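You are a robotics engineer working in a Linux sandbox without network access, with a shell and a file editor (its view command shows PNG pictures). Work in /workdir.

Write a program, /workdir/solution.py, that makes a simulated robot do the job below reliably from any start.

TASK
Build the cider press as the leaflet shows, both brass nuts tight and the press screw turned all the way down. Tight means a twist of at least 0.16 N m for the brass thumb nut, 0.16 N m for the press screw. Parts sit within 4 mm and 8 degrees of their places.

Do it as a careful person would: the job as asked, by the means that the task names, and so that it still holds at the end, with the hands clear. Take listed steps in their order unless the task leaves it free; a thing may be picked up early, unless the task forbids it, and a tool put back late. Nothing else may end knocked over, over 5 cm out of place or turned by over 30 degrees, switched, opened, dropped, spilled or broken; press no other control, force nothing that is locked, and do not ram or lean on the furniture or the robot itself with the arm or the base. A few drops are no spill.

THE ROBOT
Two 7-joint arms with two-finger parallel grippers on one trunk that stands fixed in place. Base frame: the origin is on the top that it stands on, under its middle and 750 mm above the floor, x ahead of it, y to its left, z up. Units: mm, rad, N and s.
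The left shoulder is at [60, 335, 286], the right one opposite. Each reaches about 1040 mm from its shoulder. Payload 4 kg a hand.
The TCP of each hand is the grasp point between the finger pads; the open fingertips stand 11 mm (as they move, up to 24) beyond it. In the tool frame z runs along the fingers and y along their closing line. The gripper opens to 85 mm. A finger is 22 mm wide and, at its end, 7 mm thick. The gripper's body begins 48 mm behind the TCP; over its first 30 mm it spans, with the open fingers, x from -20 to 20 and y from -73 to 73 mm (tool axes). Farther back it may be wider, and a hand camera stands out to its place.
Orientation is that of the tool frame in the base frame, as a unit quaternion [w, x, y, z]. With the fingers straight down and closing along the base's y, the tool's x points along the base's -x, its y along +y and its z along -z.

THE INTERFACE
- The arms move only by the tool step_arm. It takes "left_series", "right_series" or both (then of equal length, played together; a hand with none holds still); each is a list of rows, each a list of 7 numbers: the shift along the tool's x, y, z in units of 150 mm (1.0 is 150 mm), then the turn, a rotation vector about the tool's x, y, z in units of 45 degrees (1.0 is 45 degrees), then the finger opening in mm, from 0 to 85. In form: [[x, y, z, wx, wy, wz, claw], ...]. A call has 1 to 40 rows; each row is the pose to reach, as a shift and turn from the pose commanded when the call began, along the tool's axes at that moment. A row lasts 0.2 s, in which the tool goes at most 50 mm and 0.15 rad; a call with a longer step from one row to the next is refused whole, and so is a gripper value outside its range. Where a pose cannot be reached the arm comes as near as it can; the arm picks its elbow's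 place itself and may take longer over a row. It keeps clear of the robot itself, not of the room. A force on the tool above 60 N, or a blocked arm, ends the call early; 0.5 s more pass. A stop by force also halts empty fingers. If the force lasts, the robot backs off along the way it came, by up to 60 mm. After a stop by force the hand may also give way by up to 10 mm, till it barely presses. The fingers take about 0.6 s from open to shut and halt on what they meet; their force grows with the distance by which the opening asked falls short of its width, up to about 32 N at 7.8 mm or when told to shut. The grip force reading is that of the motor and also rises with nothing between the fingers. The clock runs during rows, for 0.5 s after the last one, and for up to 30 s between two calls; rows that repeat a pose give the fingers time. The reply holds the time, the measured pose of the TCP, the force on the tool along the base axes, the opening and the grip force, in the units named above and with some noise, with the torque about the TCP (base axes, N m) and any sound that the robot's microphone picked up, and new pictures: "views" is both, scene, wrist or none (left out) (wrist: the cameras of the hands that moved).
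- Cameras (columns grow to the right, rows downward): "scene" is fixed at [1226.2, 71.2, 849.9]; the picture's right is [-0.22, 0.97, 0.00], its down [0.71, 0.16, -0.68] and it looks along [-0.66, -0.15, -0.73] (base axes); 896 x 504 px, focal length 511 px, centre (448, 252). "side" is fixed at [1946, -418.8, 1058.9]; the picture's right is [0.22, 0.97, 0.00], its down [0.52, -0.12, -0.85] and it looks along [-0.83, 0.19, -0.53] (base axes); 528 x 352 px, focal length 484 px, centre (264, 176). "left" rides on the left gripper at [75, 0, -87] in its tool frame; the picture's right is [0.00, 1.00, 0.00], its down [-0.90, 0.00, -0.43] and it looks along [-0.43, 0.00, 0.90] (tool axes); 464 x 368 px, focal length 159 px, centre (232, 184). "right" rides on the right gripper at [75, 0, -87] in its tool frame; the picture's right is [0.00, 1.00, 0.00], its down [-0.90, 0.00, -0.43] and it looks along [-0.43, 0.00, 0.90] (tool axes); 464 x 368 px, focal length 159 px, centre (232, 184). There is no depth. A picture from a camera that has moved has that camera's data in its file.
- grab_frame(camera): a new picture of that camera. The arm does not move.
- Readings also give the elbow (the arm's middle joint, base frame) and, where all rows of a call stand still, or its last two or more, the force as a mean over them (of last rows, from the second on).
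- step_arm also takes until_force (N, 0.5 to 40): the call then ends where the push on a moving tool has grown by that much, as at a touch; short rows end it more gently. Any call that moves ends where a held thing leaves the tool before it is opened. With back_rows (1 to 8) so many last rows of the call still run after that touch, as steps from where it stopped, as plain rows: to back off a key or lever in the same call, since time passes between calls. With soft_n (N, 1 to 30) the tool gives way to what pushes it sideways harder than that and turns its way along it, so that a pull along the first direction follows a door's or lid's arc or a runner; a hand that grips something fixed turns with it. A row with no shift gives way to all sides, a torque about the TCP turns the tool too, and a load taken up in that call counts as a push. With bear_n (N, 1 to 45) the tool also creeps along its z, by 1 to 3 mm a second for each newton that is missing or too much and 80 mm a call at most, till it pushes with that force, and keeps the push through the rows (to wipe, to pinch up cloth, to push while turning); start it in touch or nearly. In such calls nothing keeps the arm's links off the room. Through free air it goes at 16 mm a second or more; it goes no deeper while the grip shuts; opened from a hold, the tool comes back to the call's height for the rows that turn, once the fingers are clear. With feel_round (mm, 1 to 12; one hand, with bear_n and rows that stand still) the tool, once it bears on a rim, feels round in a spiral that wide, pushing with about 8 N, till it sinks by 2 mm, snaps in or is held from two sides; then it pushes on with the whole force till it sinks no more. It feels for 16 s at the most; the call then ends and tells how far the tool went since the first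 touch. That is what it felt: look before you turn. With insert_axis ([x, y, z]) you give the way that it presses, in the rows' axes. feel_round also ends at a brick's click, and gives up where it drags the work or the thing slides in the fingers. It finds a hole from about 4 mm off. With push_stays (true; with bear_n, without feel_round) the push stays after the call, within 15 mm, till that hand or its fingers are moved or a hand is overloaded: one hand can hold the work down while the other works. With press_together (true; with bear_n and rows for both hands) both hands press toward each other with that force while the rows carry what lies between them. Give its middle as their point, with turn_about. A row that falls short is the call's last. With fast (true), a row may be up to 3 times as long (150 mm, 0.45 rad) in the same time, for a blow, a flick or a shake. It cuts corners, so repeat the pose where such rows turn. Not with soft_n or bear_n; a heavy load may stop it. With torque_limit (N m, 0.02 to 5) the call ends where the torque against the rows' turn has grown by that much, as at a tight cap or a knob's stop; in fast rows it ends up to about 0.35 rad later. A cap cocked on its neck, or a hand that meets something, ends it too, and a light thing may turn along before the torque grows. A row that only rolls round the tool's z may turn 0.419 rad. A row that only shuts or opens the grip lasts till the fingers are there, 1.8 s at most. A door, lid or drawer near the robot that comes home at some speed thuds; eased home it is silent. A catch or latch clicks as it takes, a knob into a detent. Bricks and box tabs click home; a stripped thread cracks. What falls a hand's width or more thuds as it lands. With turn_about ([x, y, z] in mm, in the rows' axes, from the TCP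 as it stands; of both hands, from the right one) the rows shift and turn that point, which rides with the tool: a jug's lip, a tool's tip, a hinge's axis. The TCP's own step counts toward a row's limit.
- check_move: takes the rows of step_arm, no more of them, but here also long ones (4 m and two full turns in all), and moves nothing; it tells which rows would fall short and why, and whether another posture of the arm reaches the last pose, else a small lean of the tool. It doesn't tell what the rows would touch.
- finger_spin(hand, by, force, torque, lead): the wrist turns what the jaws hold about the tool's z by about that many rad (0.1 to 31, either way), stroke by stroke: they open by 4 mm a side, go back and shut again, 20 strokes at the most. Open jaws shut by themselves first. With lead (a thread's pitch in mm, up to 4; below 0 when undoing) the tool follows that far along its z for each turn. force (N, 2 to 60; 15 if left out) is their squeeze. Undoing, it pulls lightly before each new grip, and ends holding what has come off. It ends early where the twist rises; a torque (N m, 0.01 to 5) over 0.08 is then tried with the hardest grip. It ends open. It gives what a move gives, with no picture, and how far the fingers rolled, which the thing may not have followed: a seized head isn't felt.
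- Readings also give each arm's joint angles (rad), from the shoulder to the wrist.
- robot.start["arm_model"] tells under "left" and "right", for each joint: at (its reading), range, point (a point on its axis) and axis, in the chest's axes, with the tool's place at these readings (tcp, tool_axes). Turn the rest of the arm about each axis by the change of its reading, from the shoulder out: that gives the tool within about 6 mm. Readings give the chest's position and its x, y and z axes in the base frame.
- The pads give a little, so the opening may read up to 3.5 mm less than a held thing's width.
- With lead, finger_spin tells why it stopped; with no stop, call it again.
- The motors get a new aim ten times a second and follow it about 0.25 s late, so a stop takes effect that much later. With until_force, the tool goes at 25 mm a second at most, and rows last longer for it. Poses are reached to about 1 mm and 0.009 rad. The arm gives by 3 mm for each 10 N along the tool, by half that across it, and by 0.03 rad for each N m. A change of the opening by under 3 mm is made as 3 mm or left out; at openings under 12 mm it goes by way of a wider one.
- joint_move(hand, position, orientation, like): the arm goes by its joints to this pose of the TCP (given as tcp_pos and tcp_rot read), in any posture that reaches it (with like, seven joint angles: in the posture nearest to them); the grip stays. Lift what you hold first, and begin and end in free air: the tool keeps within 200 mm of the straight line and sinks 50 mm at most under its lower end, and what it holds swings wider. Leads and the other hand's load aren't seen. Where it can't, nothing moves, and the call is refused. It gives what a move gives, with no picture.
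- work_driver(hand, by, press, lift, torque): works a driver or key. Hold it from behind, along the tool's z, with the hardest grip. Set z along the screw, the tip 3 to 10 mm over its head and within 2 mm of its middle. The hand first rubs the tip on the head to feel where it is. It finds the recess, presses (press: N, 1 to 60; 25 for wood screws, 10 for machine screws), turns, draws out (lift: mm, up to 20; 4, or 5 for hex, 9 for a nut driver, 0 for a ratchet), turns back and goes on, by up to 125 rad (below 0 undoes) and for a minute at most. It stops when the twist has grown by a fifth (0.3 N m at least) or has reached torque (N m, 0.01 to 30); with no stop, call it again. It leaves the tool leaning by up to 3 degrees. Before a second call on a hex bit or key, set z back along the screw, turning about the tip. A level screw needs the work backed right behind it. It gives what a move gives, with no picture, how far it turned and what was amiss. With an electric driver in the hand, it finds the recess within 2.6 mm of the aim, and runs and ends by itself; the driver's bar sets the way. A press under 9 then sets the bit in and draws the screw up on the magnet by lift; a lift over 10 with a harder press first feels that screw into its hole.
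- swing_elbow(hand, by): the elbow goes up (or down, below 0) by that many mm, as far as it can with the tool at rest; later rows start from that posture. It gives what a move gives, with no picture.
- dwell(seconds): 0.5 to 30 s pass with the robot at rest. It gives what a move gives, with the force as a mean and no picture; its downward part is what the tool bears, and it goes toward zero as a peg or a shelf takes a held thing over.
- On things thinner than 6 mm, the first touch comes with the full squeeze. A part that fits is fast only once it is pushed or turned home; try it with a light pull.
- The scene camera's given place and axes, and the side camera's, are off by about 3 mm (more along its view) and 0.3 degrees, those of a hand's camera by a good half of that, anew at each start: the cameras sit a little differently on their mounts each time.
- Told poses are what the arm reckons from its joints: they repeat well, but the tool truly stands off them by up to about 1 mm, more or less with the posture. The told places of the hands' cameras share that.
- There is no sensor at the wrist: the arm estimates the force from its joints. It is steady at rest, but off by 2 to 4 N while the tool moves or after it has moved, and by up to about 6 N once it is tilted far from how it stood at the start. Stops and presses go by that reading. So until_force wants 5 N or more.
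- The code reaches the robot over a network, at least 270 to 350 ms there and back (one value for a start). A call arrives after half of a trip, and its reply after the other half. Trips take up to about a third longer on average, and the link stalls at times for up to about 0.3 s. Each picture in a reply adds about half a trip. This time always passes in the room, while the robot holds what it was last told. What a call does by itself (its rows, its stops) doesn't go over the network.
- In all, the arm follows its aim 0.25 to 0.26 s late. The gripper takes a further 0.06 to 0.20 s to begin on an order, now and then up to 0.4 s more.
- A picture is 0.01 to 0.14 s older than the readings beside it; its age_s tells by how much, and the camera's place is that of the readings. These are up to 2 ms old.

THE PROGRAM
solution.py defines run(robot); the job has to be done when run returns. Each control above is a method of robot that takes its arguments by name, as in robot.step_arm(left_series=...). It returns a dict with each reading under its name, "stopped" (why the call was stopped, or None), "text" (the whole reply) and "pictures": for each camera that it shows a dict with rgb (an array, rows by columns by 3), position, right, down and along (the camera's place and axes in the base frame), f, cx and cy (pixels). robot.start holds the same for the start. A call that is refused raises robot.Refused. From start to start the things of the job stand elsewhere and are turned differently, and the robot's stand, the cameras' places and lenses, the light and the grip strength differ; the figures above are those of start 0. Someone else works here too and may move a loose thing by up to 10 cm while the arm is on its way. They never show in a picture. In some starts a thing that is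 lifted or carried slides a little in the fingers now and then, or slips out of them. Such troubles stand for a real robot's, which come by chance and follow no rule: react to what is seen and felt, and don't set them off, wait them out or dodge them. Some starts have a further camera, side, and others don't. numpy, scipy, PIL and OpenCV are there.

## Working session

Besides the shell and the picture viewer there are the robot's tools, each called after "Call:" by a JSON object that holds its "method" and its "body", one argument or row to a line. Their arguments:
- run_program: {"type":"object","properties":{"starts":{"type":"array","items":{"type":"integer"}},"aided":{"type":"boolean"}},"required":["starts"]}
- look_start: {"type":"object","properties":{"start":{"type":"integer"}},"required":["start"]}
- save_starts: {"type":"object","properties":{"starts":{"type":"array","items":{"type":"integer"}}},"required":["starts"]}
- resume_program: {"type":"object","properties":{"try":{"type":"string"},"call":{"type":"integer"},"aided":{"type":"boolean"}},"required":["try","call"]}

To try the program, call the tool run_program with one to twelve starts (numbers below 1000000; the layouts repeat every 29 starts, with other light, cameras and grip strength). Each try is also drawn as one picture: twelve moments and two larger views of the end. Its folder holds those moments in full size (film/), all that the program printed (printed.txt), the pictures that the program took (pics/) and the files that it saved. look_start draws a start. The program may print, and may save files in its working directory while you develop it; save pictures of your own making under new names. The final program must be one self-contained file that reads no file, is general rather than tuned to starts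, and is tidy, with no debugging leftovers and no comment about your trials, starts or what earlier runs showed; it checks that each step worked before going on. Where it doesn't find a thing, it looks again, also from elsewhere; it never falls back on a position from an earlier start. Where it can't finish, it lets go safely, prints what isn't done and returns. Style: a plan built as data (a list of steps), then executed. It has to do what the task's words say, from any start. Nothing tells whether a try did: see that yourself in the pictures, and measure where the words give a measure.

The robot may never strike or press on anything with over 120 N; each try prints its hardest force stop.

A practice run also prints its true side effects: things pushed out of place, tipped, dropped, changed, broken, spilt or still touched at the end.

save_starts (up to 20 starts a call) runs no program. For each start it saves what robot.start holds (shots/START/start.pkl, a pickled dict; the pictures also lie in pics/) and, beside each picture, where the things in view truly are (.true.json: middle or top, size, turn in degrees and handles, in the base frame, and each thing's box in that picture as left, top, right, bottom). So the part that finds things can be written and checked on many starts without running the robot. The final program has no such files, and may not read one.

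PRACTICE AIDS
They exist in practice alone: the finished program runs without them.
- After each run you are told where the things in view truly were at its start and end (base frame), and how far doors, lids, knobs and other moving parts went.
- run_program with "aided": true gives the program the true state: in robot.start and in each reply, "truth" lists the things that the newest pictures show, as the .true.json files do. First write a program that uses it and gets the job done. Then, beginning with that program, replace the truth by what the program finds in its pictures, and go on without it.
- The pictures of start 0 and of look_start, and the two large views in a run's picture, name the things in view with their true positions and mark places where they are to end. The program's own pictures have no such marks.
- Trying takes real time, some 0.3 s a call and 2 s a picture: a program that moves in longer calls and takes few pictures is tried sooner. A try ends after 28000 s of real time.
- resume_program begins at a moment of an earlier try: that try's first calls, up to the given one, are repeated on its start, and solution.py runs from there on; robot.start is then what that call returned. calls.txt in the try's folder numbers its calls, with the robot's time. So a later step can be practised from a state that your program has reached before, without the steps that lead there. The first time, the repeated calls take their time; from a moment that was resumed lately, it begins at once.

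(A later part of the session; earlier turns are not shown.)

View /workdir/tmp/a.png

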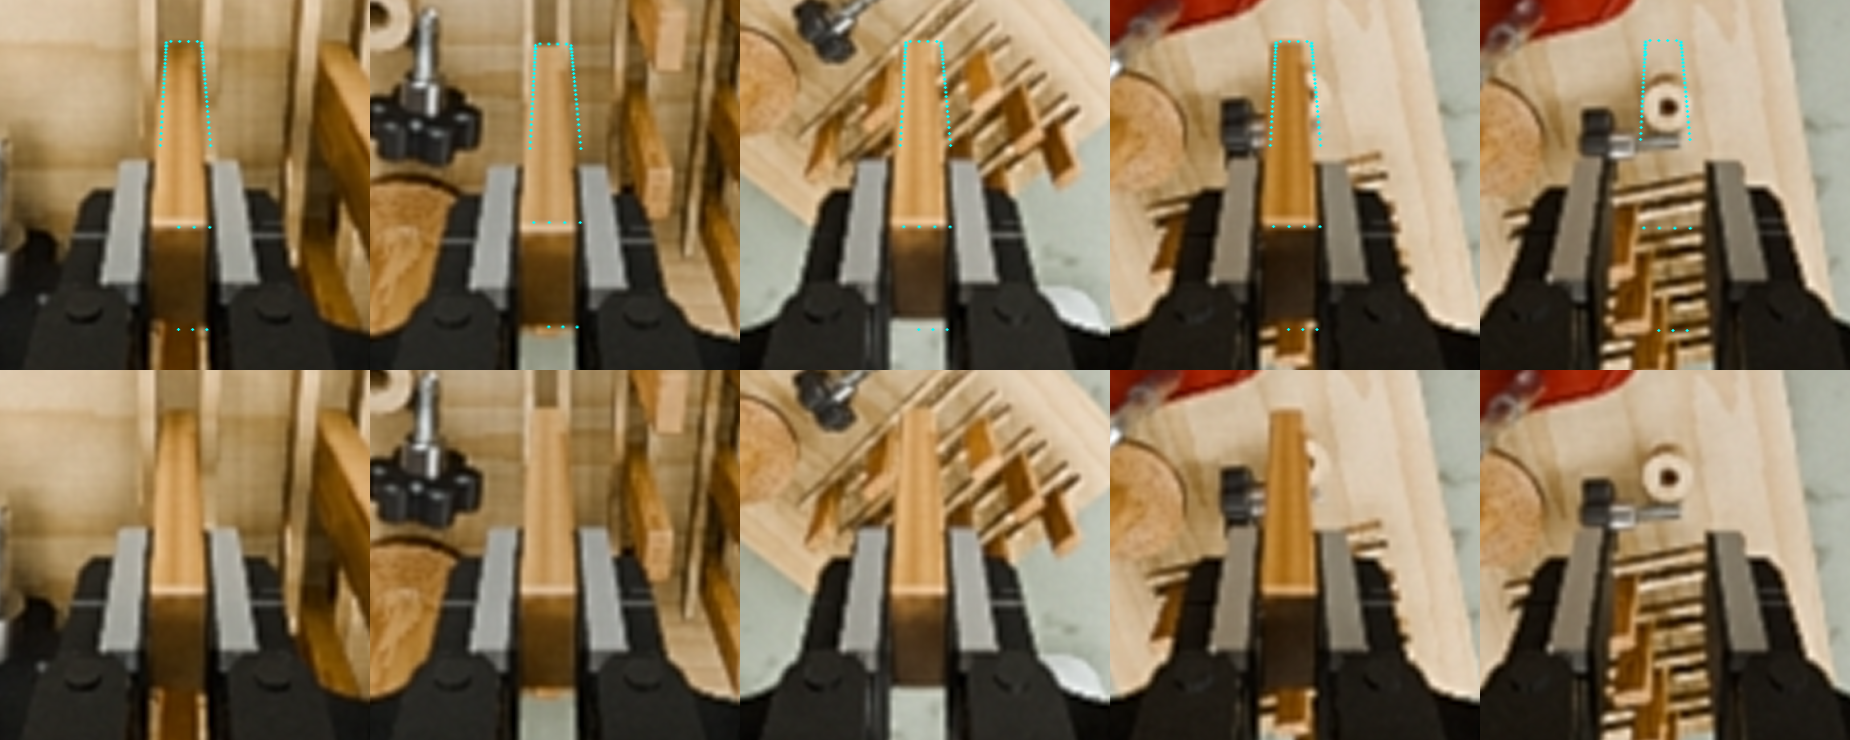

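```bash
cd /workdir; ls -la src tmp runs; cat src/10_geometry.py src/20_kit.py
```

```text
runs:
total 28
drwxr-xr-x 7 agent agent 4096 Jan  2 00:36 .
drwxr-xr-x 8 agent agent 4096 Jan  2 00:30 ..
drwxr-xr-x 4 agent agent 4096 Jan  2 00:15 003_start0
drwxr-xr-x 4 agent agent 4096 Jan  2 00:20 004_start0
drwxr-xr-x 4 agent agent 4096 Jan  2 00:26 005_start0
drwxr-xr-x 4 agent agent 4096 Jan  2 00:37 006_start0
drwxr-xr-x 4 agent agent 4096 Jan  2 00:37 006_start4

src:
total 48
drwxr-xr-x 2 agent agent  4096 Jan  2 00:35 .
drwxr-xr-x 8 agent agent  4096 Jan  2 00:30 ..
-rw-r--r-- 1 agent agent  6814 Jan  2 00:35 10_geometry.py
-rw-r--r-- 1 agent agent  3203 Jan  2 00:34 20_kit.py
-rw-r--r-- 1 agent agent 12248 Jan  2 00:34 30_vision.py
-rw-r--r-- 1 agent agent  5462 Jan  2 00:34 40_arm.py
-rw-r--r-- 1 agent agent  1548 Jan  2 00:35 50_bench.py
-rw-r--r-- 1 agent agent  2672 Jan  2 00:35 dev_collect.py

tmp:
total 35904
drwxr-xr-x 2 agent agent    4096 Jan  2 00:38 .
drwxr-xr-x 8 agent agent    4096 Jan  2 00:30 ..
-rw-r--r-- 1 agent agent 1245479 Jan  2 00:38 a.png
-rw-r--r-- 1 agent agent 1057480 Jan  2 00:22 b.png
-rw-r--r-- 1 agent agent    2664 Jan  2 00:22 cal0.py
-rw-r--r-- 1 agent agent     240 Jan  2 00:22 cal_left.npy
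-rw-r--r-- 1 agent agent     240 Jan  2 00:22 cal_right.npy
-rw-r--r-- 1 agent agent    2337 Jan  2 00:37 dv.py
-rw-r--r-- 1 agent agent    1444 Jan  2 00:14 lib0.py
-rw-r--r-- 1 agent agent 4074657 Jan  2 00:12 m0.png
-rw-r--r-- 1 agent agent 4185828 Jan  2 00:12 m1.png
-rw-r--r-- 1 agent agent 4376554 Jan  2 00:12 m2.png
-rw-r--r-- 1 agent agent 4252528 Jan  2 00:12 m3.png
-rw-r--r-- 1 agent agent 3751277 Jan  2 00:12 m4.png
-rw-r--r-- 1 agent agent    1716 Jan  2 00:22 meas.py
-rw-r--r-- 1 agent agent 4543242 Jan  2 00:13 o0.png
-rw-r--r-- 1 agent agent 4905778 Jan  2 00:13 o1.png
-rw-r--r-- 1 agent agent 4298860 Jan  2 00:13 o2.png
-rw-r--r-- 1 agent agent    1102 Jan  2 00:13 ortho.py
-rw-r--r-- 1 agent agent     797 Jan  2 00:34 t_base.py
-rw-r--r-- 1 agent agent    1996 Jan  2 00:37 t_dim.py
-rw-r--r-- 1 agent agent     554 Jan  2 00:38 t_hold.py
-rw-r--r-- 1 agent agent    1206 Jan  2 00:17 ut.py
import itertools
from collections import namedtuple

import cv2
import numpy as np
from scipy import ndimage, optimize
from scipy.spatial.transform import Rotation


class Trouble(Exception):
    """A step did not work out."""


class Lost(Trouble):
    """The hand no longer holds its part."""


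# ---------------------------------------------------------------- geometry
# Poses are 4 x 4 matrices; lengths are in mm, angles in rad.

X, Y, Z = np.eye(3)
DEG = np.pi / 180


def frame(axes=None, origin=(0, 0, 0)):
    pose = np.eye(4)
    if axes is not None:
        pose[:3, :3] = axes
    pose[:3, 3] = origin
    return pose


def shift(*offset):
    return frame(None, np.ravel(offset))


def turn(vector):
    return frame(Rotation.from_rotvec(vector).as_matrix())


def twist(values):
    """The pose of a shift and a rotation vector, given as six numbers."""
    return shift(values[:3]) @ turn(values[3:])


def untwist(pose):
    return np.r_[pose[:3, 3], Rotation.from_matrix(pose[:3, :3]).as_rotvec()]


def inverse(pose):
    return frame(pose[:3, :3].T, -pose[:3, :3].T @ pose[:3, 3])


def carry(pose, points):
    return np.asarray(points, float) @ pose[:3, :3].T + pose[:3, 3]


def unit(vectors):
    return vectors / (np.linalg.norm(vectors, axis=-1, keepdims=True) + 1e-12)


def angle_between(a, b):
    return np.arccos(np.clip(unit(a) @ unit(b), -1, 1))


def swing(a, b):
    """The shortest turn that takes direction a to direction b."""
    return turn(unit(np.cross(a, b)) * angle_between(a, b))


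def heading(vector):
    return np.arctan2(vector[1], vector[0])


def circle(radius, angles, z=0.0):
    angles = np.asarray(angles, float)
    return np.stack([radius * np.cos(angles), radius * np.sin(angles), np.full_like(angles, z)], -1)


def pointing_down(yaw):
    """Fingers straight down, the camera's side of the hand toward yaw."""
    return turn(Z * yaw) @ turn(X * np.pi)


def spaced(low, high, step):
    """The middles of even pieces of about this size."""
    count = max(1, int(round((high - low) / step)))
    return low + (np.arange(count) + 0.5) * (high - low) / count


def slab_span(start, way, low, high):
    """Where rays enter and leave the layer between two values of a coordinate."""
    way = np.where(np.abs(way) < 1e-9, 1e-9, way)
    a, b = (low - start) / way, (high - start) / way
    return np.minimum(a, b), np.maximum(a, b)


class Block:
    """A box along the axes of its owner."""

    def __init__(self, x, y, z):
        self.low, self.high = np.sort(np.array([x, y, z], float)).T
        self.middle, self.half = (self.low + self.high) / 2, (self.high - self.low) / 2

    def within(self, other, gap):
        return np.all(np.abs(self.middle - other.middle) < self.half + other.half + gap)

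    def distance(self, points):
        out = np.abs(points - self.middle) - self.half
        return np.linalg.norm(np.maximum(out, 0), axis=-1) + np.minimum(out.max(-1), 0)

    def hides(self, points, eye, margin):
        enter, leave = slab_span(points, eye - points, self.low - margin, self.high + margin)
        return np.maximum(enter.max(1), 0) < np.minimum(leave.min(1), 1)

    def edges(self, eye, step):
        """Points on the edges, and the edges' directions there."""
        for axis in range(3):
            run = spaced(self.low[axis], self.high[axis], step)
            for corner in itertools.product((-1, 1), repeat=2):
                points = np.tile(self.middle + np.insert(corner, axis, 0) * self.half, (len(run), 1))
                points[:, axis] = run
                yield points, np.tile(np.eye(3)[axis], (len(run), 1))

    def skin(self, step):
        ticks = [np.linspace(a, b, int((b - a) / step) + 2) for a, b in zip(self.low, self.high)]
        points = np.stack(np.meshgrid(*ticks), -1).reshape(-1, 3)
        return points[self.distance(points) > -1e-6]


class Round(Block):
    """A cylinder along the z axis of its owner, bored through if bore is given."""

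    def __init__(self, radius, z, at=(0, 0), bore=0.0):
        super().__init__((at[0] - radius, at[0] + radius), (at[1] - radius, at[1] + radius), z)
        self.radius, self.bore, self.z = radius, bore, z
        self.foot = np.array([at[0], at[1], 0.0])

    def distance(self, points):
        local = points - self.foot
        out = np.hypot(local[..., 0], local[..., 1])
        side = np.maximum(out - self.radius, self.bore - out) if self.bore else out - self.radius
        end = np.maximum(self.z[0] - local[..., 2], local[..., 2] - self.z[1])
        return np.hypot(np.maximum(side, 0), np.maximum(end, 0)) + np.minimum(np.maximum(side, end), 0)

    def hides(self, points, eye, margin):
        start, way = points - self.foot, eye - points
        square = (way[:, :2] ** 2).sum(1) + 1e-9
        nearest = -(start[:, :2] * way[:, :2]).sum(1) / square
        miss = (start[:, :2] ** 2).sum(1) - nearest ** 2 * square
        outer, inner = (np.sqrt(np.maximum(r ** 2 - miss, 0) / square)
                        for r in (self.radius + margin, max(self.bore - margin, 0) if self.bore else 0))
        enter, leave = slab_span(start[:, 2], way[:, 2], self.z[0] - margin, self.z[1] + margin)
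        enter = np.maximum(np.maximum(enter, nearest - outer), 0)
        leave = np.minimum(np.minimum(leave, nearest + outer), 1)
        return (enter < leave) & ((enter < nearest - inner) | (leave > nearest + inner))

    def edges(self, eye, step):
        """Points on the rims and on the two outlines seen from the eye, and the directions there."""
        for radius, z in itertools.product(filter(None, (self.radius, self.bore)), self.z):
            angles = spaced(0, 2 * np.pi, min(step / radius, 0.5))
            yield self.foot + circle(radius, angles, z), circle(1, angles + np.pi / 2)
        toward = eye - self.foot
        if np.hypot(*toward[:2]) > self.radius:
            run = spaced(*self.z, step)[:, None] * Z
            for side in (-1, 1):
                angle = heading(toward) + side * np.arccos(self.radius / np.hypot(*toward[:2]))
                yield self.foot + circle(self.radius, angle) + run, np.tile(Z, (len(run), 1))

    def skin(self, step):
        heights = np.linspace(*self.z, int((self.z[1] - self.z[0]) / step) + 2)
        rings = [(self.radius, z) for z in heights]
        rings += itertools.product(spaced(self.bore, self.radius, step), self.z)
        return self.foot + np.concatenate([circle(r, spaced(0, 2 * np.pi, min(step / r, 1)), z) for r, z in rings])


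def distance_to(solids, points):
    return np.min([solid.distance(points) for solid in solids], 0)


def hidden_by(solids, points, eye, margin):
    return np.any([solid.hides(points, eye, margin) for solid in solids], 0)


def skin_of(solids, step):
    return np.concatenate([solid.skin(step) for solid in solids])


# ---------------------------------------------------------------- the kit and the hand
# The press frame lies on the table under the middle of the sieve plate, with x through
# the two posts and the spout toward -y. A loose part's frame lies in the middle of its foot.

BOARD_TOP = 9.0
BOARD = Block((-400, 400), (-156, 134), (0, BOARD_TOP))
SIEVE_TOP = 41.0
SLOT_ANGLES = (15 + 30 * np.arange(12)) * DEG
SIEVE_HOLES = np.concatenate([circle(radius, SLOT_ANGLES, SIEVE_TOP) for radius in (18, 34)])
SLOT_RADIUS, SLOT_FLOOR = 52.0, 23.0
POST_PLACES = ((-86.0, 0.0), (86.0, 0.0))
HOOP_SEAT, BEAM_SEAT, POST_TOP = 91.0, 149.0, 177.0
POSTS = [Round(radius, z, at) for at in POST_PLACES
         for radius, z in ((8, (22, HOOP_SEAT)), (6, (HOOP_SEAT, BEAM_SEAT)), (4, (BEAM_SEAT, POST_TOP)))]
TRAY = [Block((-110, 110), (-42, 42), (9, 29)), Block((-76, 76), (-76, 76), (9, 29)),
        Block((-14, 14), (-100, -76), (9, 29)), Round(67, (9, SIEVE_TOP))]
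TRAY += [Round(36, (9, 29), at) for at in itertools.product((-74, 74), (-41, 41))]
STAND = Round(15, (9, 39), (-165, -70), bore=6.5)
RACK_COLUMNS, RACK_ROWS = (-239, -281, -323, -365), (-80, -20, 40)
RAILS = [Block((x + 5.5 * side, x + 11 * side), (-110, 70), (9, 30)) for x in RACK_COLUMNS for side in (-1, 1)]
FIXTURES = [BOARD, STAND] + TRAY + POSTS + RAILS

Kind = namedtuple("Kind", "name solids colour")

STAVE = Kind("stave", [Block((-5, 5), (-11, 11), (0, 88))], "warm")
HOOP = Kind("hoop", [Round(66, (0, 16), bore=61)]
            + [Round(13, (0, 16), at, bore=6.7) for at in POST_PLACES]
            + [Block((63 * side, 76 * side), (-7.5, 7.5), (0, 16)) for side in (-1, 1)], "dark")
PLUNGER = Kind("plunger", [Round(45, (0, 12)), Round(14, (12, 78)), Round(7, (78, 88))], "warm")
CAP = Kind("cap", [Round(16, (0, 16))], "warm")
BEAM = Kind("beam", [Round(17, (0, 18), bore=7.5)]
            + [Round(12.5, (0, 14), at, bore=4.5) for at in POST_PLACES]
            + [Block((12 * side, 80 * side), (-10, 10), (0, 14)) for side in (-1, 1)], "red")
NUT = Kind("nut", [Round(15, (0, 12), bore=4)], "warm")
SCREW = Kind("screw", [Round(20, (44, 60))]
             + [Round(8, (44, 60), at[:2]) for at in circle(20, np.arange(6) * 60 * DEG)]
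             + [Round(9, (32, 44)), Round(5, (0, 32))], "dark")

CAMERA_PLACE = np.array([75.0, 0.0, -87.0])
PAD_THICKNESS = 13.5


def fingertip(width):
    """How far the fingertips stand beyond the TCP at this opening."""
    return np.sqrt(57.15 ** 2 - (width / 2 - 6) ** 2) - 33.0


def finger_solids(width):
    gap, tip, span = width / 2, fingertip(width), 65 + 8 * width / 85
    solids = [Block((-19.5, 19.5), (-span, span), (-95, -46))]
    for side in (-1, 1):
        solids += [Block((-11, 11), (side * gap, side * (gap + PAD_THICKNESS)), (tip - 38, tip)),
                   Block((-14.5, 14.5), (side * gap, side * (gap + 31)), (tip - 52, tip - 36)),
                   Block((-19.5, 19.5), (side * 0.8 * gap, side * min(span, gap + 42)), (-47, tip - 50))]
    return solids


WRIST_SOLIDS = [Round(40, (-150, -92)), Round(46, (-330, -150)), Block((-58, -30), (-19, 19), (-119, -82)),
                Block((38, 101), (-21, 21), (-122, -79)), Block((35, 72), (-46, 46), (-180, -148))]
```

```bash
cd /workdir; cat src/30_vision.py
```

```text
# ---------------------------------------------------------------- seeing

def ramp(values, low, high):
    return np.clip((values - low) / (high - low), 0, 1)


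class View:
    """A picture with its camera. Hand is the pose and opening of the gripper that it rides on."""

    def __init__(self, picture, mount=np.eye(4), hand=None):
        axes = np.array([picture[name] for name in ("right", "down", "along")]).T
        self.told = frame(Rotation.from_matrix(axes).as_matrix(), picture["position"])
        self.pose = self.told @ mount
        self.focal, self.middle = picture["f"], np.array([picture["cx"], picture["cy"]]) - 0.5
        self.rgb = np.asarray(picture["rgb"], np.float32)
        self.hand = hand
        self.layers = {}

    @property
    def eye(self):
        return self.pose[:3, 3]

    def project(self, points, pose=None):
        local = carry(inverse(self.pose if pose is None else pose), points)
        return self.middle + self.focal * local[..., :2] / np.maximum(local[..., 2:], 1)

    def mm_per_pixel(self, point):
        return max((point - self.eye) @ self.pose[:3, 2], 20) / self.focal

    def sees(self, points):
        """Which points are in the picture and not behind the hand."""
        pixels = self.project(points)
        seen = np.all((pixels > 2) & (pixels < np.array(self.rgb.shape[1::-1]) - 3), -1)
        if self.hand:
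            into_hand = inverse(self.hand[0])
            seen &= ~hidden_by(finger_solids(self.hand[1]), carry(into_hand, points), carry(into_hand, self.eye), 1.0)
        return seen

    def layer(self, name):
        if name not in self.layers:
            self.layers[name] = np.asarray(LAYERS[name](self), np.float32)
        return self.layers[name]

    def sample(self, name, pixels):
        flat = np.asarray(pixels, np.float32).reshape(-1, 2)
        image = self.layer(name)
        grid = np.resize(flat, (len(flat) // 1024 + 1, 1024, 2))
        values = cv2.remap(image, grid, None, cv2.INTER_LINEAR)
        return values.reshape((-1,) + image.shape[2:])[:len(flat)].reshape(pixels.shape[:-1] + image.shape[2:])


def smooth_layer(view):
    return cv2.GaussianBlur(view.rgb, (0, 0), 0.6)


def red_layer(view):
    r, g, b = cv2.split(view.layer("smooth"))
    return ramp((r - g - 1.5 * np.maximum(g - b, 0)) / (r + 30), 0.05, 0.25)


def dark_layer(view):
    r, g, b = cv2.split(view.layer("smooth"))
    return ramp(np.maximum(r, g), 125, 75) * ramp((r - b) / (r + 40), 0.35, 0.2)


def warm_layer(view):
    r, g, b = cv2.split(view.layer("smooth"))
    return ramp((r - b) / (r + 15), 0.3, 0.65) * (1 - view.layer("red"))


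def slope_layer(view):
    """The change of each colour along the rows and along the columns."""
    return np.dstack([cv2.Scharr(view.layer("smooth"), -1, *order, scale=1 / 32) for order in ((1, 0), (0, 1))])


def grain_layer(view):
    """The direction of edges as a doubled angle, of unit length where they are clear."""
    across, down = np.split(view.layer("slope"), 2, -1)
    xx, yy, xy = (across ** 2).sum(-1), (down ** 2).sum(-1), (across * down).sum(-1)
    floor = 5 + 0.03 * view.layer("smooth").max(-1)
    return np.dstack([xx - yy, 2 * xy]) / (xx + yy + floor ** 2)[..., None]


LAYERS = {"smooth": smooth_layer, "red": red_layer, "dark": dark_layer, "warm": warm_layer,
          "slope": slope_layer, "grain": grain_layer}


def table_grid(step):
    """Points on the table within the arms' reach."""
    xs, ys = np.meshgrid(np.arange(60, 1000, step), np.arange(-520, 560, step), indexing="ij")
    return np.stack([xs, ys, 0 * xs], -1).astype(float)


def colour_map(views, colour, points):
    """How much each point has this colour, as a mean over the views that see it."""
    flat = points.reshape(-1, 3)
    weights = np.array([view.sees(flat) for view in views])
    values = np.array([view.sample(colour, view.project(flat)) for view in views])
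    return ((weights * values).sum(0) / np.maximum(weights.sum(0), 1)).reshape(points.shape[:-1])


def find_press(views):
    """The rough pose of the press, by the shape of its red tray; None if it is not seen."""
    step = 4
    grid = table_grid(step)
    red = colour_map(views, "red", grid + 28 * Z).astype(np.float32)
    ticks = np.arange(-136, 137, step)
    patch = np.stack(np.meshgrid(ticks, ticks, [25.0], indexing="ij"), -1)[:, :, 0]
    best_match, best_pose = 0.45, None
    for yaw in np.arange(0, 360, 3) * DEG:
        shape = (distance_to(TRAY, carry(turn(-Z * yaw), patch)) < 0) & (np.hypot(patch[..., 0], patch[..., 1]) > 48)
        match = cv2.matchTemplate(red + 1e-3 * np.indices(red.shape, np.float32).sum(0) % 2e-3,
                                  shape.astype(np.float32), cv2.TM_CCOEFF_NORMED)
        place = np.array(np.unravel_index(match.argmax(), match.shape)) + len(ticks) // 2
        if match.max() > best_match:
            best_match, best_pose = match.max(), shift(grid[tuple(place)]) @ turn(Z * yaw)
    return best_pose


def find_sieve_holes(view, press, reach):
    """Which of the sieve's holes are seen, and at which pixels; they may be off by reach (mm)."""
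    scale = view.mm_per_pixel(carry(press, SIEVE_TOP * Z))
    size = max(0.9, 1.2 / scale)
    spots = ndimage.gaussian_laplace(np.log(view.rgb.mean(-1) + 20), size) * size ** 2
    view.layers["spots"] = np.clip(spots, -0.05, 0.05).astype(np.float32)
    ticks = np.arange(-reach, reach + 0.1, 0.75)
    offsets = np.stack(np.meshgrid(ticks, ticks, [0.0]), -1).reshape(-1, 1, 3)
    trials = np.concatenate([carry(press, carry(turn(Z * yaw), SIEVE_HOLES) + offsets)
                             for yaw in np.arange(-reach, reach + 0.1, 1.5) * 0.7 * DEG])
    holes = trials[view.sample("spots", view.project(trials)).sum(1).argmax()]
    seen, found = [], []
    for index in np.flatnonzero(view.sees(holes)):
        column, row = np.round(view.project(holes[index])).astype(int)
        down, across = np.unravel_index(spots[row - 1:row + 2, column - 1:column + 2].argmax(), (3, 3))
        around = spots[row + down - 2:row + down + 1, column + across - 2:column + across + 1]
        if around.shape == (3, 3) and around[1, 1] >= max(around.max(), 0.012):
            seen.append(index)
            found.append([column + across - 1 + peak_offset(*around[1]), row + down - 1 + peak_offset(*around[:, 1])])
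    return np.array(seen, int), np.reshape(found, (-1, 2))


def peak_offset(before, at, after):
    return np.clip((after - before) / 2 / np.maximum(2 * at - before - after, 1e-9), -1, 1)


def fit_sieve(views, press, mount, reach, mount_play=1e-3):
    """The press's pose and the camera's error on its mount, from the sieve's holes; None if too few fit."""
    sightings = [(view, *find_sieve_holes(view, press, reach)) for view in views]
    sightings = [sighting for sighting in sightings if len(sighting[1]) >= 10]
    if len(sightings) < 0.7 * len(views):
        return None

    def poses(values):
        return press @ shift(*values[:2], 0) @ turn(Z * values[2]), mount @ twist(values[3:])

    def misses(values):
        new_press, new_mount = poses(values)
        return np.concatenate([(view.project(carry(new_press, SIEVE_HOLES[seen]), view.told @ new_mount) - found).ravel()
                               for view, seen, found in sightings]
                              + [values[3:] / mount_play / np.repeat([4.0, 0.008], 3)])

    fit = optimize.least_squares(misses, np.zeros(9), loss="soft_l1", f_scale=0.25, x_scale="jac")
    return poses(fit.x) if np.percentile(np.abs(fit.fun), 75) < 0.45 else None


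Outline = namedtuple("Outline", "points normals inward")


def outline(solids, pose, view, screens=()):
    """The edges that the view should show: points in the part's frame, their normals in the picture,
    and the side on which the part lies (0 where it lies on both). Screens are (pose, solids) in the way."""
    eye = carry(inverse(pose), view.eye)
    scale = view.mm_per_pixel(pose[:3, 3])
    points, ways = [], []
    for solid in solids:
        own, way = map(np.concatenate, zip(*solid.edges(eye, max(2.0, 2.2 * scale))))
        others = [other for other in solids if other is not solid]
        free = distance_to(others, own) > 0.05 if others else np.ones(len(own), bool)
        points.append(own[free])
        ways.append(way[free])
    points, ways = np.concatenate(points), np.concatenate(ways)
    sight = unit(eye - points)
    keep = ~hidden_by(solids, points, eye, -0.2) & (np.abs((sight * ways).sum(1)) < 0.97)
    keep &= view.sees(carry(pose, points))
    for screen_pose, screen in screens:
        into = inverse(screen_pose)
        keep &= ~hidden_by(screen, carry(into @ pose, points), carry(into, view.eye), 0.5)
    points, ways, sight = points[keep], ways[keep], sight[keep]
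    pixels = view.project(carry(pose, points))
    normals = unit(view.project(carry(pose, points + 0.1 * ways)) - pixels) @ np.array([[0, 1], [-1, 0]])
    aside = unit(np.cross(ways, sight))
    aside *= np.sign(((view.project(carry(pose, points + 0.1 * aside)) - pixels) * normals).sum(1))[:, None]
    covered = [hidden_by(solids, eye + 3 * (points + side * aside - eye), eye, 0) for side in (1.2, -1.2)]
    return Outline(points, normals, covered[0].astype(int) - covered[1])


def match_edges(view, pixels, normals, inward, colour, reach):
    """How far along each normal the best edge lies, and how clear it is."""
    steps = np.arange(-reach - 0.5, reach + 0.6, 0.5)
    track = pixels[:, None] + steps[:, None] * normals[:, None]
    ahead, behind = (view.sample("smooth", track + side * normals[:, None]) for side in (0.7, -0.7))
    strength = np.linalg.norm(ahead - behind, axis=-1)
    doubled = np.stack([normals[:, 0] ** 2 - normals[:, 1] ** 2, 2 * normals[:, 0] * normals[:, 1]], -1)
    clear = np.maximum((view.sample("grain", track) * doubled[:, None]).sum(-1), 0)
    if colour:
        inside, outside = (view.sample(colour, track + side * (inward[:, None] * normals)[:, None]) for side in (1.5, -1.5))
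        clear *= np.where(inward[:, None], ramp(inside - outside, -0.6, 0.3), 0.5)
    peak = (strength[:, 1:-1] >= strength[:, :-2]) & (strength[:, 1:-1] >= strength[:, 2:])
    merit = peak * (clear * np.sqrt(strength) * np.exp(-0.8 * (steps / reach) ** 2))[:, 1:-1]
    rows, best = np.arange(len(pixels)), merit.argmax(1) + 1
    offsets = steps[best] + 0.5 * peak_offset(*(strength[rows, best + k] for k in (-1, 0, 1)))
    return offsets, clear[rows, best] * (merit.max(1) > 0)


Fit = namedtuple("Fit", "pose support")


def refine(kind, pose, views, play, reaches=(3.5, 2.5, 2, 1.5, 1.5), screens=()):
    """Moves the part's model until its edges lie on those of the pictures. Play is how far it may be off
    along and about its own axes. Support is the share of its edges that are then borne out."""
    start, support = pose, 0.0
    firmness = np.diag(np.r_[1 / np.square(play), 1 / 0.3 ** 2])
    for reach in reaches:
        slopes, offsets, clears = [], [], []
        for view in views:
            points, normals, inward = outline(kind.solids, pose, view, screens)
            if len(points) < 6:
                continue
            pixels = view.project(carry(pose, points))
            offset, clear = match_edges(view, pixels, normals, inward, kind.colour, reach)
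            pull = np.stack([((view.project(carry(pose, points + 0.01 * axis)) - pixels) * normals).sum(1) / 0.01
                             for axis in np.eye(3)], 1)
            slopes.append(np.c_[pull, np.cross(points, pull), inward])
            offsets.append(offset)
            clears.append(clear)
        if not slopes:
            return Fit(start, 0.0)
        slopes, offsets, clears = map(np.concatenate, (slopes, offsets, clears))
        moved, step = np.r_[untwist(inverse(start) @ pose), 0], np.zeros(7)
        for tolerance in np.geomspace(reach, 0.25 * reach, 5):
            weights = clears / (1 + ((offsets - slopes @ step) / tolerance) ** 2) ** 2
            step = np.linalg.solve(slopes.T * weights @ slopes + firmness, slopes.T * weights @ offsets - firmness @ moved)
        pose = pose @ twist(step[:6])
        support = np.mean(ramp(clears, 0.05, 0.4) * np.exp(-((offsets - slopes @ step) / 0.7) ** 2))
    return Fit(pose, support)
```

```bash
cd /workdir; cat src/40_arm.py src/50_bench.py src/dev_collect.py; cat tmp/dv.py tmp/ut.py
```

```text
# ---------------------------------------------------------------- moving

UPPER_ARM, FOREARM, WRIST_TO_TCP = 421.0, 314.0, 310.0


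def between(start, end, share, whole_turns=0):
    """The pose at this share of the way: the tool's axis swings evenly while the tool rolls about it."""
    lean = swing(start[:3, 2], end[:3, 2])
    rolled = (lean[:3, :3] @ start[:3, :3]).T @ end[:3, 0]
    pose = turn(untwist(lean)[3:] * share) @ frame(start[:3, :3]) @ turn(Z * share * (heading(rolled) + 2 * np.pi * whole_turns))
    return frame(pose[:3, :3], start[:3, 3] + share * (end[:3, 3] - start[:3, 3]))


class Arm:
    """One arm with its hand and camera."""

    def __init__(self, robot, side):
        self.robot, self.side = robot, side
        model = robot.start["arm_model"][side]
        self.shoulder = np.add(robot.start["chest position"], model["point"][1])
        self.roll_sense = np.sign(np.dot(model["axis"][6], model["tool_axes"][2]))
        self.mount = np.eye(4)
        self.read(robot.start)
        self.aim, self.doubt = self.pose, 0.5
        self.opening = min(self.width, 85.0)

    def read(self, reply):
        w, x, y, z = reply[self.side + "_tcp_rot"]
        self.pose = frame(Rotation.from_quat([x, y, z, w]).as_matrix(), reply[self.side + "_tcp_pos"])
        self.width = reply[self.side + "_grip_width"]
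        self.force = np.array(reply[self.side + "_force"])
        self.joints = np.array(reply[self.side + "_joint angles"])
        self.reply = reply

    def view(self, reply=None):
        """The hand camera's picture in this reply, else a new one."""
        reply = reply or self.robot.grab_frame(camera=self.side)
        return View(reply["pictures"][self.side], self.mount, (self.pose, self.width))

    def posture(self, pose):
        """With the elbow up: the distance from shoulder to wrist, the wrist's bend and its roll."""
        axis = pose[:3, 2]
        reach = pose[:3, 3] - WRIST_TO_TCP * axis - self.shoulder
        length = np.linalg.norm(reach)
        opening = np.arccos(np.clip((length ** 2 + FOREARM ** 2 - UPPER_ARM ** 2) / (2 * length * FOREARM), -1, 1))
        forearm = carry(turn(unit(np.cross(Z, reach)) * opening), unit(reach))
        return length, angle_between(forearm, axis), -heading(pose[:3, :3].T @ forearm)

    def ease(self, pose):
        """How well the arm reaches this pose: below 0 not at all, 1 with room to spare."""
        length, bend, roll = self.posture(pose)
        return min(1, (722 - length) / 60, (length - 255) / 30, (bend - 0.3) / 0.3, (1.95 - bend) / 0.2,
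                   (2.75 - abs(roll)) / 0.5)

    def leg(self, start, end, stride, roll=None):
        """Poses from start to end, rolling the way that keeps the wrist off its stop."""
        if roll is None:
            roll = self.posture(start)[2]
        plain = heading((swing(start[:3, 2], end[:3, 2])[:3, :3] @ start[:3, :3]).T @ end[:3, 0])
        turns = round((self.posture(end)[2] - roll - plain) / (2 * np.pi))
        turned = np.hypot(plain + 2 * np.pi * turns, angle_between(start[:3, 2], end[:3, 2]))
        count = max(1, int(np.ceil(max(np.linalg.norm(end[:3, 3] - start[:3, 3]) / stride, turned / 0.14))))
        return [between(start, end, (k + 1) / count, turns) for k in range(count)]

    def path(self, stops, stride=40.0):
        """Poses from the present aim through the stops."""
        poses, roll = [self.aim], self.joints[6] * self.roll_sense
        for stop in stops:
            poses += self.leg(poses[-1], stop, stride, roll)
            roll = None
        return poses[1:]

    def play(self, poses, look=False, **options):
        """Runs through the poses, in as many calls as it takes. Returns why it stopped early, or None."""
        while poses:
            moves = [untwist(inverse(self.aim) @ pose) for pose in poses[:40]]
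            count = next((k for k, move in enumerate(moves) if np.linalg.norm(move[3:]) > 2.8), len(moves))
            rows = [[*(move[:3] / 150).tolist(), *(move[3:] / (45 * DEG)).tolist(), float(self.opening)]
                    for move in moves[:count]]
            end, poses = poses[count - 1], poses[count:]
            reply = self.robot.step_arm(views="wrist" if look and not poses else "none",
                                        **{self.side + "_series": rows}, **options)
            self.follow(reply, end, yielding=bool({"bear_n", "soft_n"} & set(options)))
            if reply["stopped"]:
                return reply["stopped"]
        return None

    def follow(self, reply, wanted=None, yielding=False):
        """Keeps track of the pose that the arm is commanded to, from which the next rows count."""
        self.read(reply)
        off = None if wanted is None else untwist(inverse(wanted) @ self.pose)
        if off is None or yielding or reply["stopped"] or np.abs(off / np.repeat([3, 0.03], 3)).max() > 1:
            self.aim, self.doubt = self.pose, 1.0
        else:
            self.doubt = min(1.0, self.doubt + np.linalg.norm(wanted[:3, 3] - self.aim[:3, 3]) / 800)
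            self.aim = wanted @ twist(off * self.doubt)
            self.doubt = max(0.2, self.doubt / (1 + self.doubt))

    def move(self, *stops, stride=40.0, look=False, **options):
        poses = self.path(stops, stride)
        return self.play(poses + poses[-1:] * look, look, **options)

    def grip(self, opening, look=False):
        self.opening = opening
        return self.play([self.aim], look)


# ---------------------------------------------------------------- keeping clear

WRIST_SKIN = skin_of(WRIST_SOLIDS, 13)


def hand_skin(width, load=None):
    """Points on the hand and on its load (kind, pose in the hand), each with the room to keep round it."""
    parts = [(WRIST_SKIN, 5.0), (skin_of(finger_solids(width), 5.5), 0.0)]
    if load:
        parts.append((carry(load[1], skin_of(load[0].solids, 6)), 0.0))
    return np.concatenate([np.c_[points, np.full(len(points), room)] for points, room in parts])


class Bench:
    """What is known to stand where: name -> (pose, solids)."""

    def __init__(self):
        self.things = {}

    def room(self, skin, poses, ignore=(), enough=20.0):
        """The least distance between the skin, at any of these poses, and the table or a thing on it."""
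        points = np.concatenate([carry(pose, skin[:, :3]) for pose in poses])
        keep = np.tile(skin[:, 3], len(poses))
        low = points[:, 2] < 300
        points, keep = points[low], keep[low]
        least = enough if "table" in ignore else np.min(points[:, 2] - keep, initial=enough)
        for name, (pose, solids) in self.things.items():
            if name in ignore or not len(points):
                continue
            local = carry(inverse(pose), points)
            bounds = Block(*np.stack([local.min(0), local.max(0)], 1))
            for solid in solids:
                if solid.within(bounds, least + 5):
                    least = min(least, (solid.distance(local) - keep).min())
        return least

import pickle
def camera_at(eye, yaw, lean=0.0):
    pose = pointing_down(yaw) @ turn(Y * lean)
    return frame(pose[:3, :3], eye - pose[:3, :3] @ CAMERA_PLACE)

def run(robot):
    L, R = Arm(robot, "left"), Arm(robot, "right")
    views = [View(p, hand=(a.pose, a.width) if a else None) for p, a in
             ((p, {"left": L, "right": R}.get(n)) for n, p in robot.start["pictures"].items())]
    press = find_press(views)
    B = Bench(); B.things["press"] = (press, FIXTURES)
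    B.things["any"] = (np.eye(4), [Block((-1000,2000),(-1000,1000),(0,95))])
    yaw0 = heading(press[:3, 0])
    data = {}
    L.opening = R.opening = 20
    L.move(shift(400, 440, 380) @ pointing_down(-1.0))
    skin = hand_skin(20)
    for A in (R, L):
        vs = []
        out = heading(press[:3, 3] - A.shoulder)
        def look(u, v, h, yaw, lean=0):
            pose = camera_at(carry(press, (u, v, h)), yaw * DEG, lean * DEG)
            while B.room(skin, [pose]) < 12: pose = shift(0, 0, 10) @ pose
            up = lambda p: shift(0, 0, max(0, 230 - p[2, 3])) @ p
            s = A.move(up(A.aim), up(pose), pose, look=True)
            print(A.side, u, v, round(pose[2,3]+87), round(yaw), s, np.round(A.posture(pose), 2), A.joints[[2,5,6]], np.round(untwist(inverse(pose) @ A.pose), 3)[:3], A.force)
            vs.append(A.view(A.reply))
        A.move(shift(0, 0, 330 - A.pose[2, 3]) @ A.aim)
        sgn = np.sign(A.joints[6] * A.roll_sense)
        look(0, 0, 340, out / DEG - sgn * 110)
        A.follow(robot.swing_elbow(hand=A.side, by=200))
        look(0, 0, 220, out / DEG - sgn * 100)
        look(0, 0, 220, out / DEG)
        look(0, 0, 220, out / DEG + sgn * 100)
        look(0, 0, 380, out / DEG + sgn * 70, 15)
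        fit = fit_sieve(vs[:1], press, A.mount, 12)
        if fit: fit = fit_sieve(vs, fit[0], A.mount, 6, 1)
        if fit:
            press, A.mount = fit
            print("FIT", np.round(untwist(press), 4), np.round(untwist(A.mount), 4))
        else: print("NOFIT")
        for v in vs: v.pose = v.told @ A.mount
        y0 = yaw0 / DEG
        if A is R:
            look(-170, -100, 330, y0-90)
            look(-300, -80, 300, y0-90)
            look(-260, 0, 300, y0)
            look(-120, -40, 330, y0+60)
            A.move(shift(400, -440, 380) @ pointing_down(1.0))
        else:
            look(200, -110, 330, y0-90)
            look(260, 20, 240, y0-90)
            look(300, -100, 300, y0+200, -15)
            look(340, 0, 300, y0+200, -15)
        data[A.side] = (press, A.mount, [dict(told=v.told, pose=v.pose, rgb=v.rgb.astype("u1"), hand=v.hand, f=v.focal) for v in vs])
    pickle.dump(data, open("data.pkl", "wb"))
import sys,pickle,json,time,glob; sys.path.insert(0,'/workdir/tmp')
for _f in sorted(glob.glob('/workdir/src/[1-9][0-9]_*.py')): exec(compile(open(_f).read(),_f,'exec'))
from ut import load, sheet
from PIL import Image, ImageDraw
np.set_printoptions(precision=2,suppress=True,linewidth=200)
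CAMF=frame(np.array([[0,1,0],[-.9025,0,-.4306],[-.4306,0,.9025]]).T,CAMERA_PLACE)
def mk(d):
    t=d['told']; h,w=d['rgb'].shape[:2]
    v=View(dict(right=t[:3,0],down=t[:3,1],along=t[:3,2],position=t[:3,3],f=d['f'],cx=w/2,cy=h/2,rgb=d['rgb']),hand=d['hand']); v.pose=d['pose']; return v
def overlay(view,items,centre=None,half=None,size=300,screens=(),layer=None):
    # items: list of (solids,pose)
    pts=[view.project(carry(p,outline(s,p,view,screens).points)) for s,p in items]
    allp=np.concatenate(pts) if pts else np.zeros((0,2))
    if centre is None: c=(allp.min(0)+allp.max(0))/2 if len(allp) else view.middle
    else: c=view.project(centre)
    if half is None: half=max(20,np.ptp(allp,axis=0).max()*.62) if len(allp) else 100
    k=size/2/half
    M=np.array([[k,0,size/2-k*c[0]],[0,k,size/2-k*c[1]]])
    src=view.rgb if layer is None else np.dstack([view.layer(layer)*255]*3)
    im=np.clip(cv2.warpAffine(src,M,(size,size),flags=cv2.INTER_CUBIC),0,255).astype('u1')
    for i,P in enumerate(pts):
        for q in P*k+M[:,2]: cv2.circle(im,(int(q[0]*16),int(q[1]*16)),14,[(0,255,255),(255,0,255),(0,255,0),(0,80,255)][i%4],-1,cv2.LINE_AA,4)
    return im
def dimfit(make,x0,pose,views,play,step=.5,colour='warm'):
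    # Gauss-Newton on dimensions through the mean signed edge offsets
    def cost(x):
        k=Kind('x',make(x),colour); f=refine(k,pose,views,play,(2,1.5)); tot=0;n=0
        for v in views:
            P,N,I=outline(k.solids,f.pose,v)
            if len(P)<6: continue
            o,c=match_edges(v,v.project(carry(f.pose,P)),N,I,colour,2)
            tot+=(ramp(c,.05,.4)*np.exp(-(o/.8)**2)).sum(); n+=len(P)
        return tot/n,f.pose
    x=np.array(x0,float); best,pose=cost(x)
    for st in (2*step,step,step/2):
        for rep in range(3):
            ch=False
            for i in range(len(x)):
                for s in (st,-st):
                    y=x.copy(); y[i]+=s; c,p=cost(y)
                    if c>best: best,x,pose,ch=c,y,p,True; break
            if not ch: break
    return x,best,pose
import json, numpy as np, cv2, glob, pickle
from PIL import Image, ImageDraw
def load(path):
    path=path[:-4] if path.endswith('.png') else path
    d=json.load(open(path+'.json'))
    d={k:(np.array(v) if isinstance(v,list) else v) for k,v in d.items()}
    d['rgb']=np.array(Image.open(path+'.png').convert('RGB')); return d
def ray(p,u,v):
    r=p['along']+p['right']*(u-p['cx'])/p['f']+p['down']*(v-p['cy'])/p['f']; return r/np.linalg.norm(r)
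def tri(l):
    A=np.zeros((3,3));b=np.zeros(3)
    for p,u,v in l:
        r=ray(p,u,v);M=np.eye(3)-np.outer(r,r);A+=M;b+=M@p['position']
    return np.linalg.solve(A,b)
def atz(p,u,v,z):
    r=ray(p,u,v); return p['position']+r*(z-p['position'][2])/r[2]
def sheet(ims,cols,path,labels=None):
    ims=[Image.fromarray(np.asarray(i)) if not isinstance(i,Image.Image) else i for i in ims]
    w=max(i.width for i in ims);h=max(i.height for i in ims)
    W=Image.new('RGB',(w*cols,h*((len(ims)+cols-1)//cols)))
    for k,i in enumerate(ims):
        i=i.convert('RGB')
        if labels: ImageDraw.Draw(i).text((3,3),str(labels[k]),fill=(0,255,255),font_size=16,stroke_width=1,stroke_fill=(0,0,0))
        W.paste(i,((k%cols)*w,(k//cols)*h))
    W.save(path)
```

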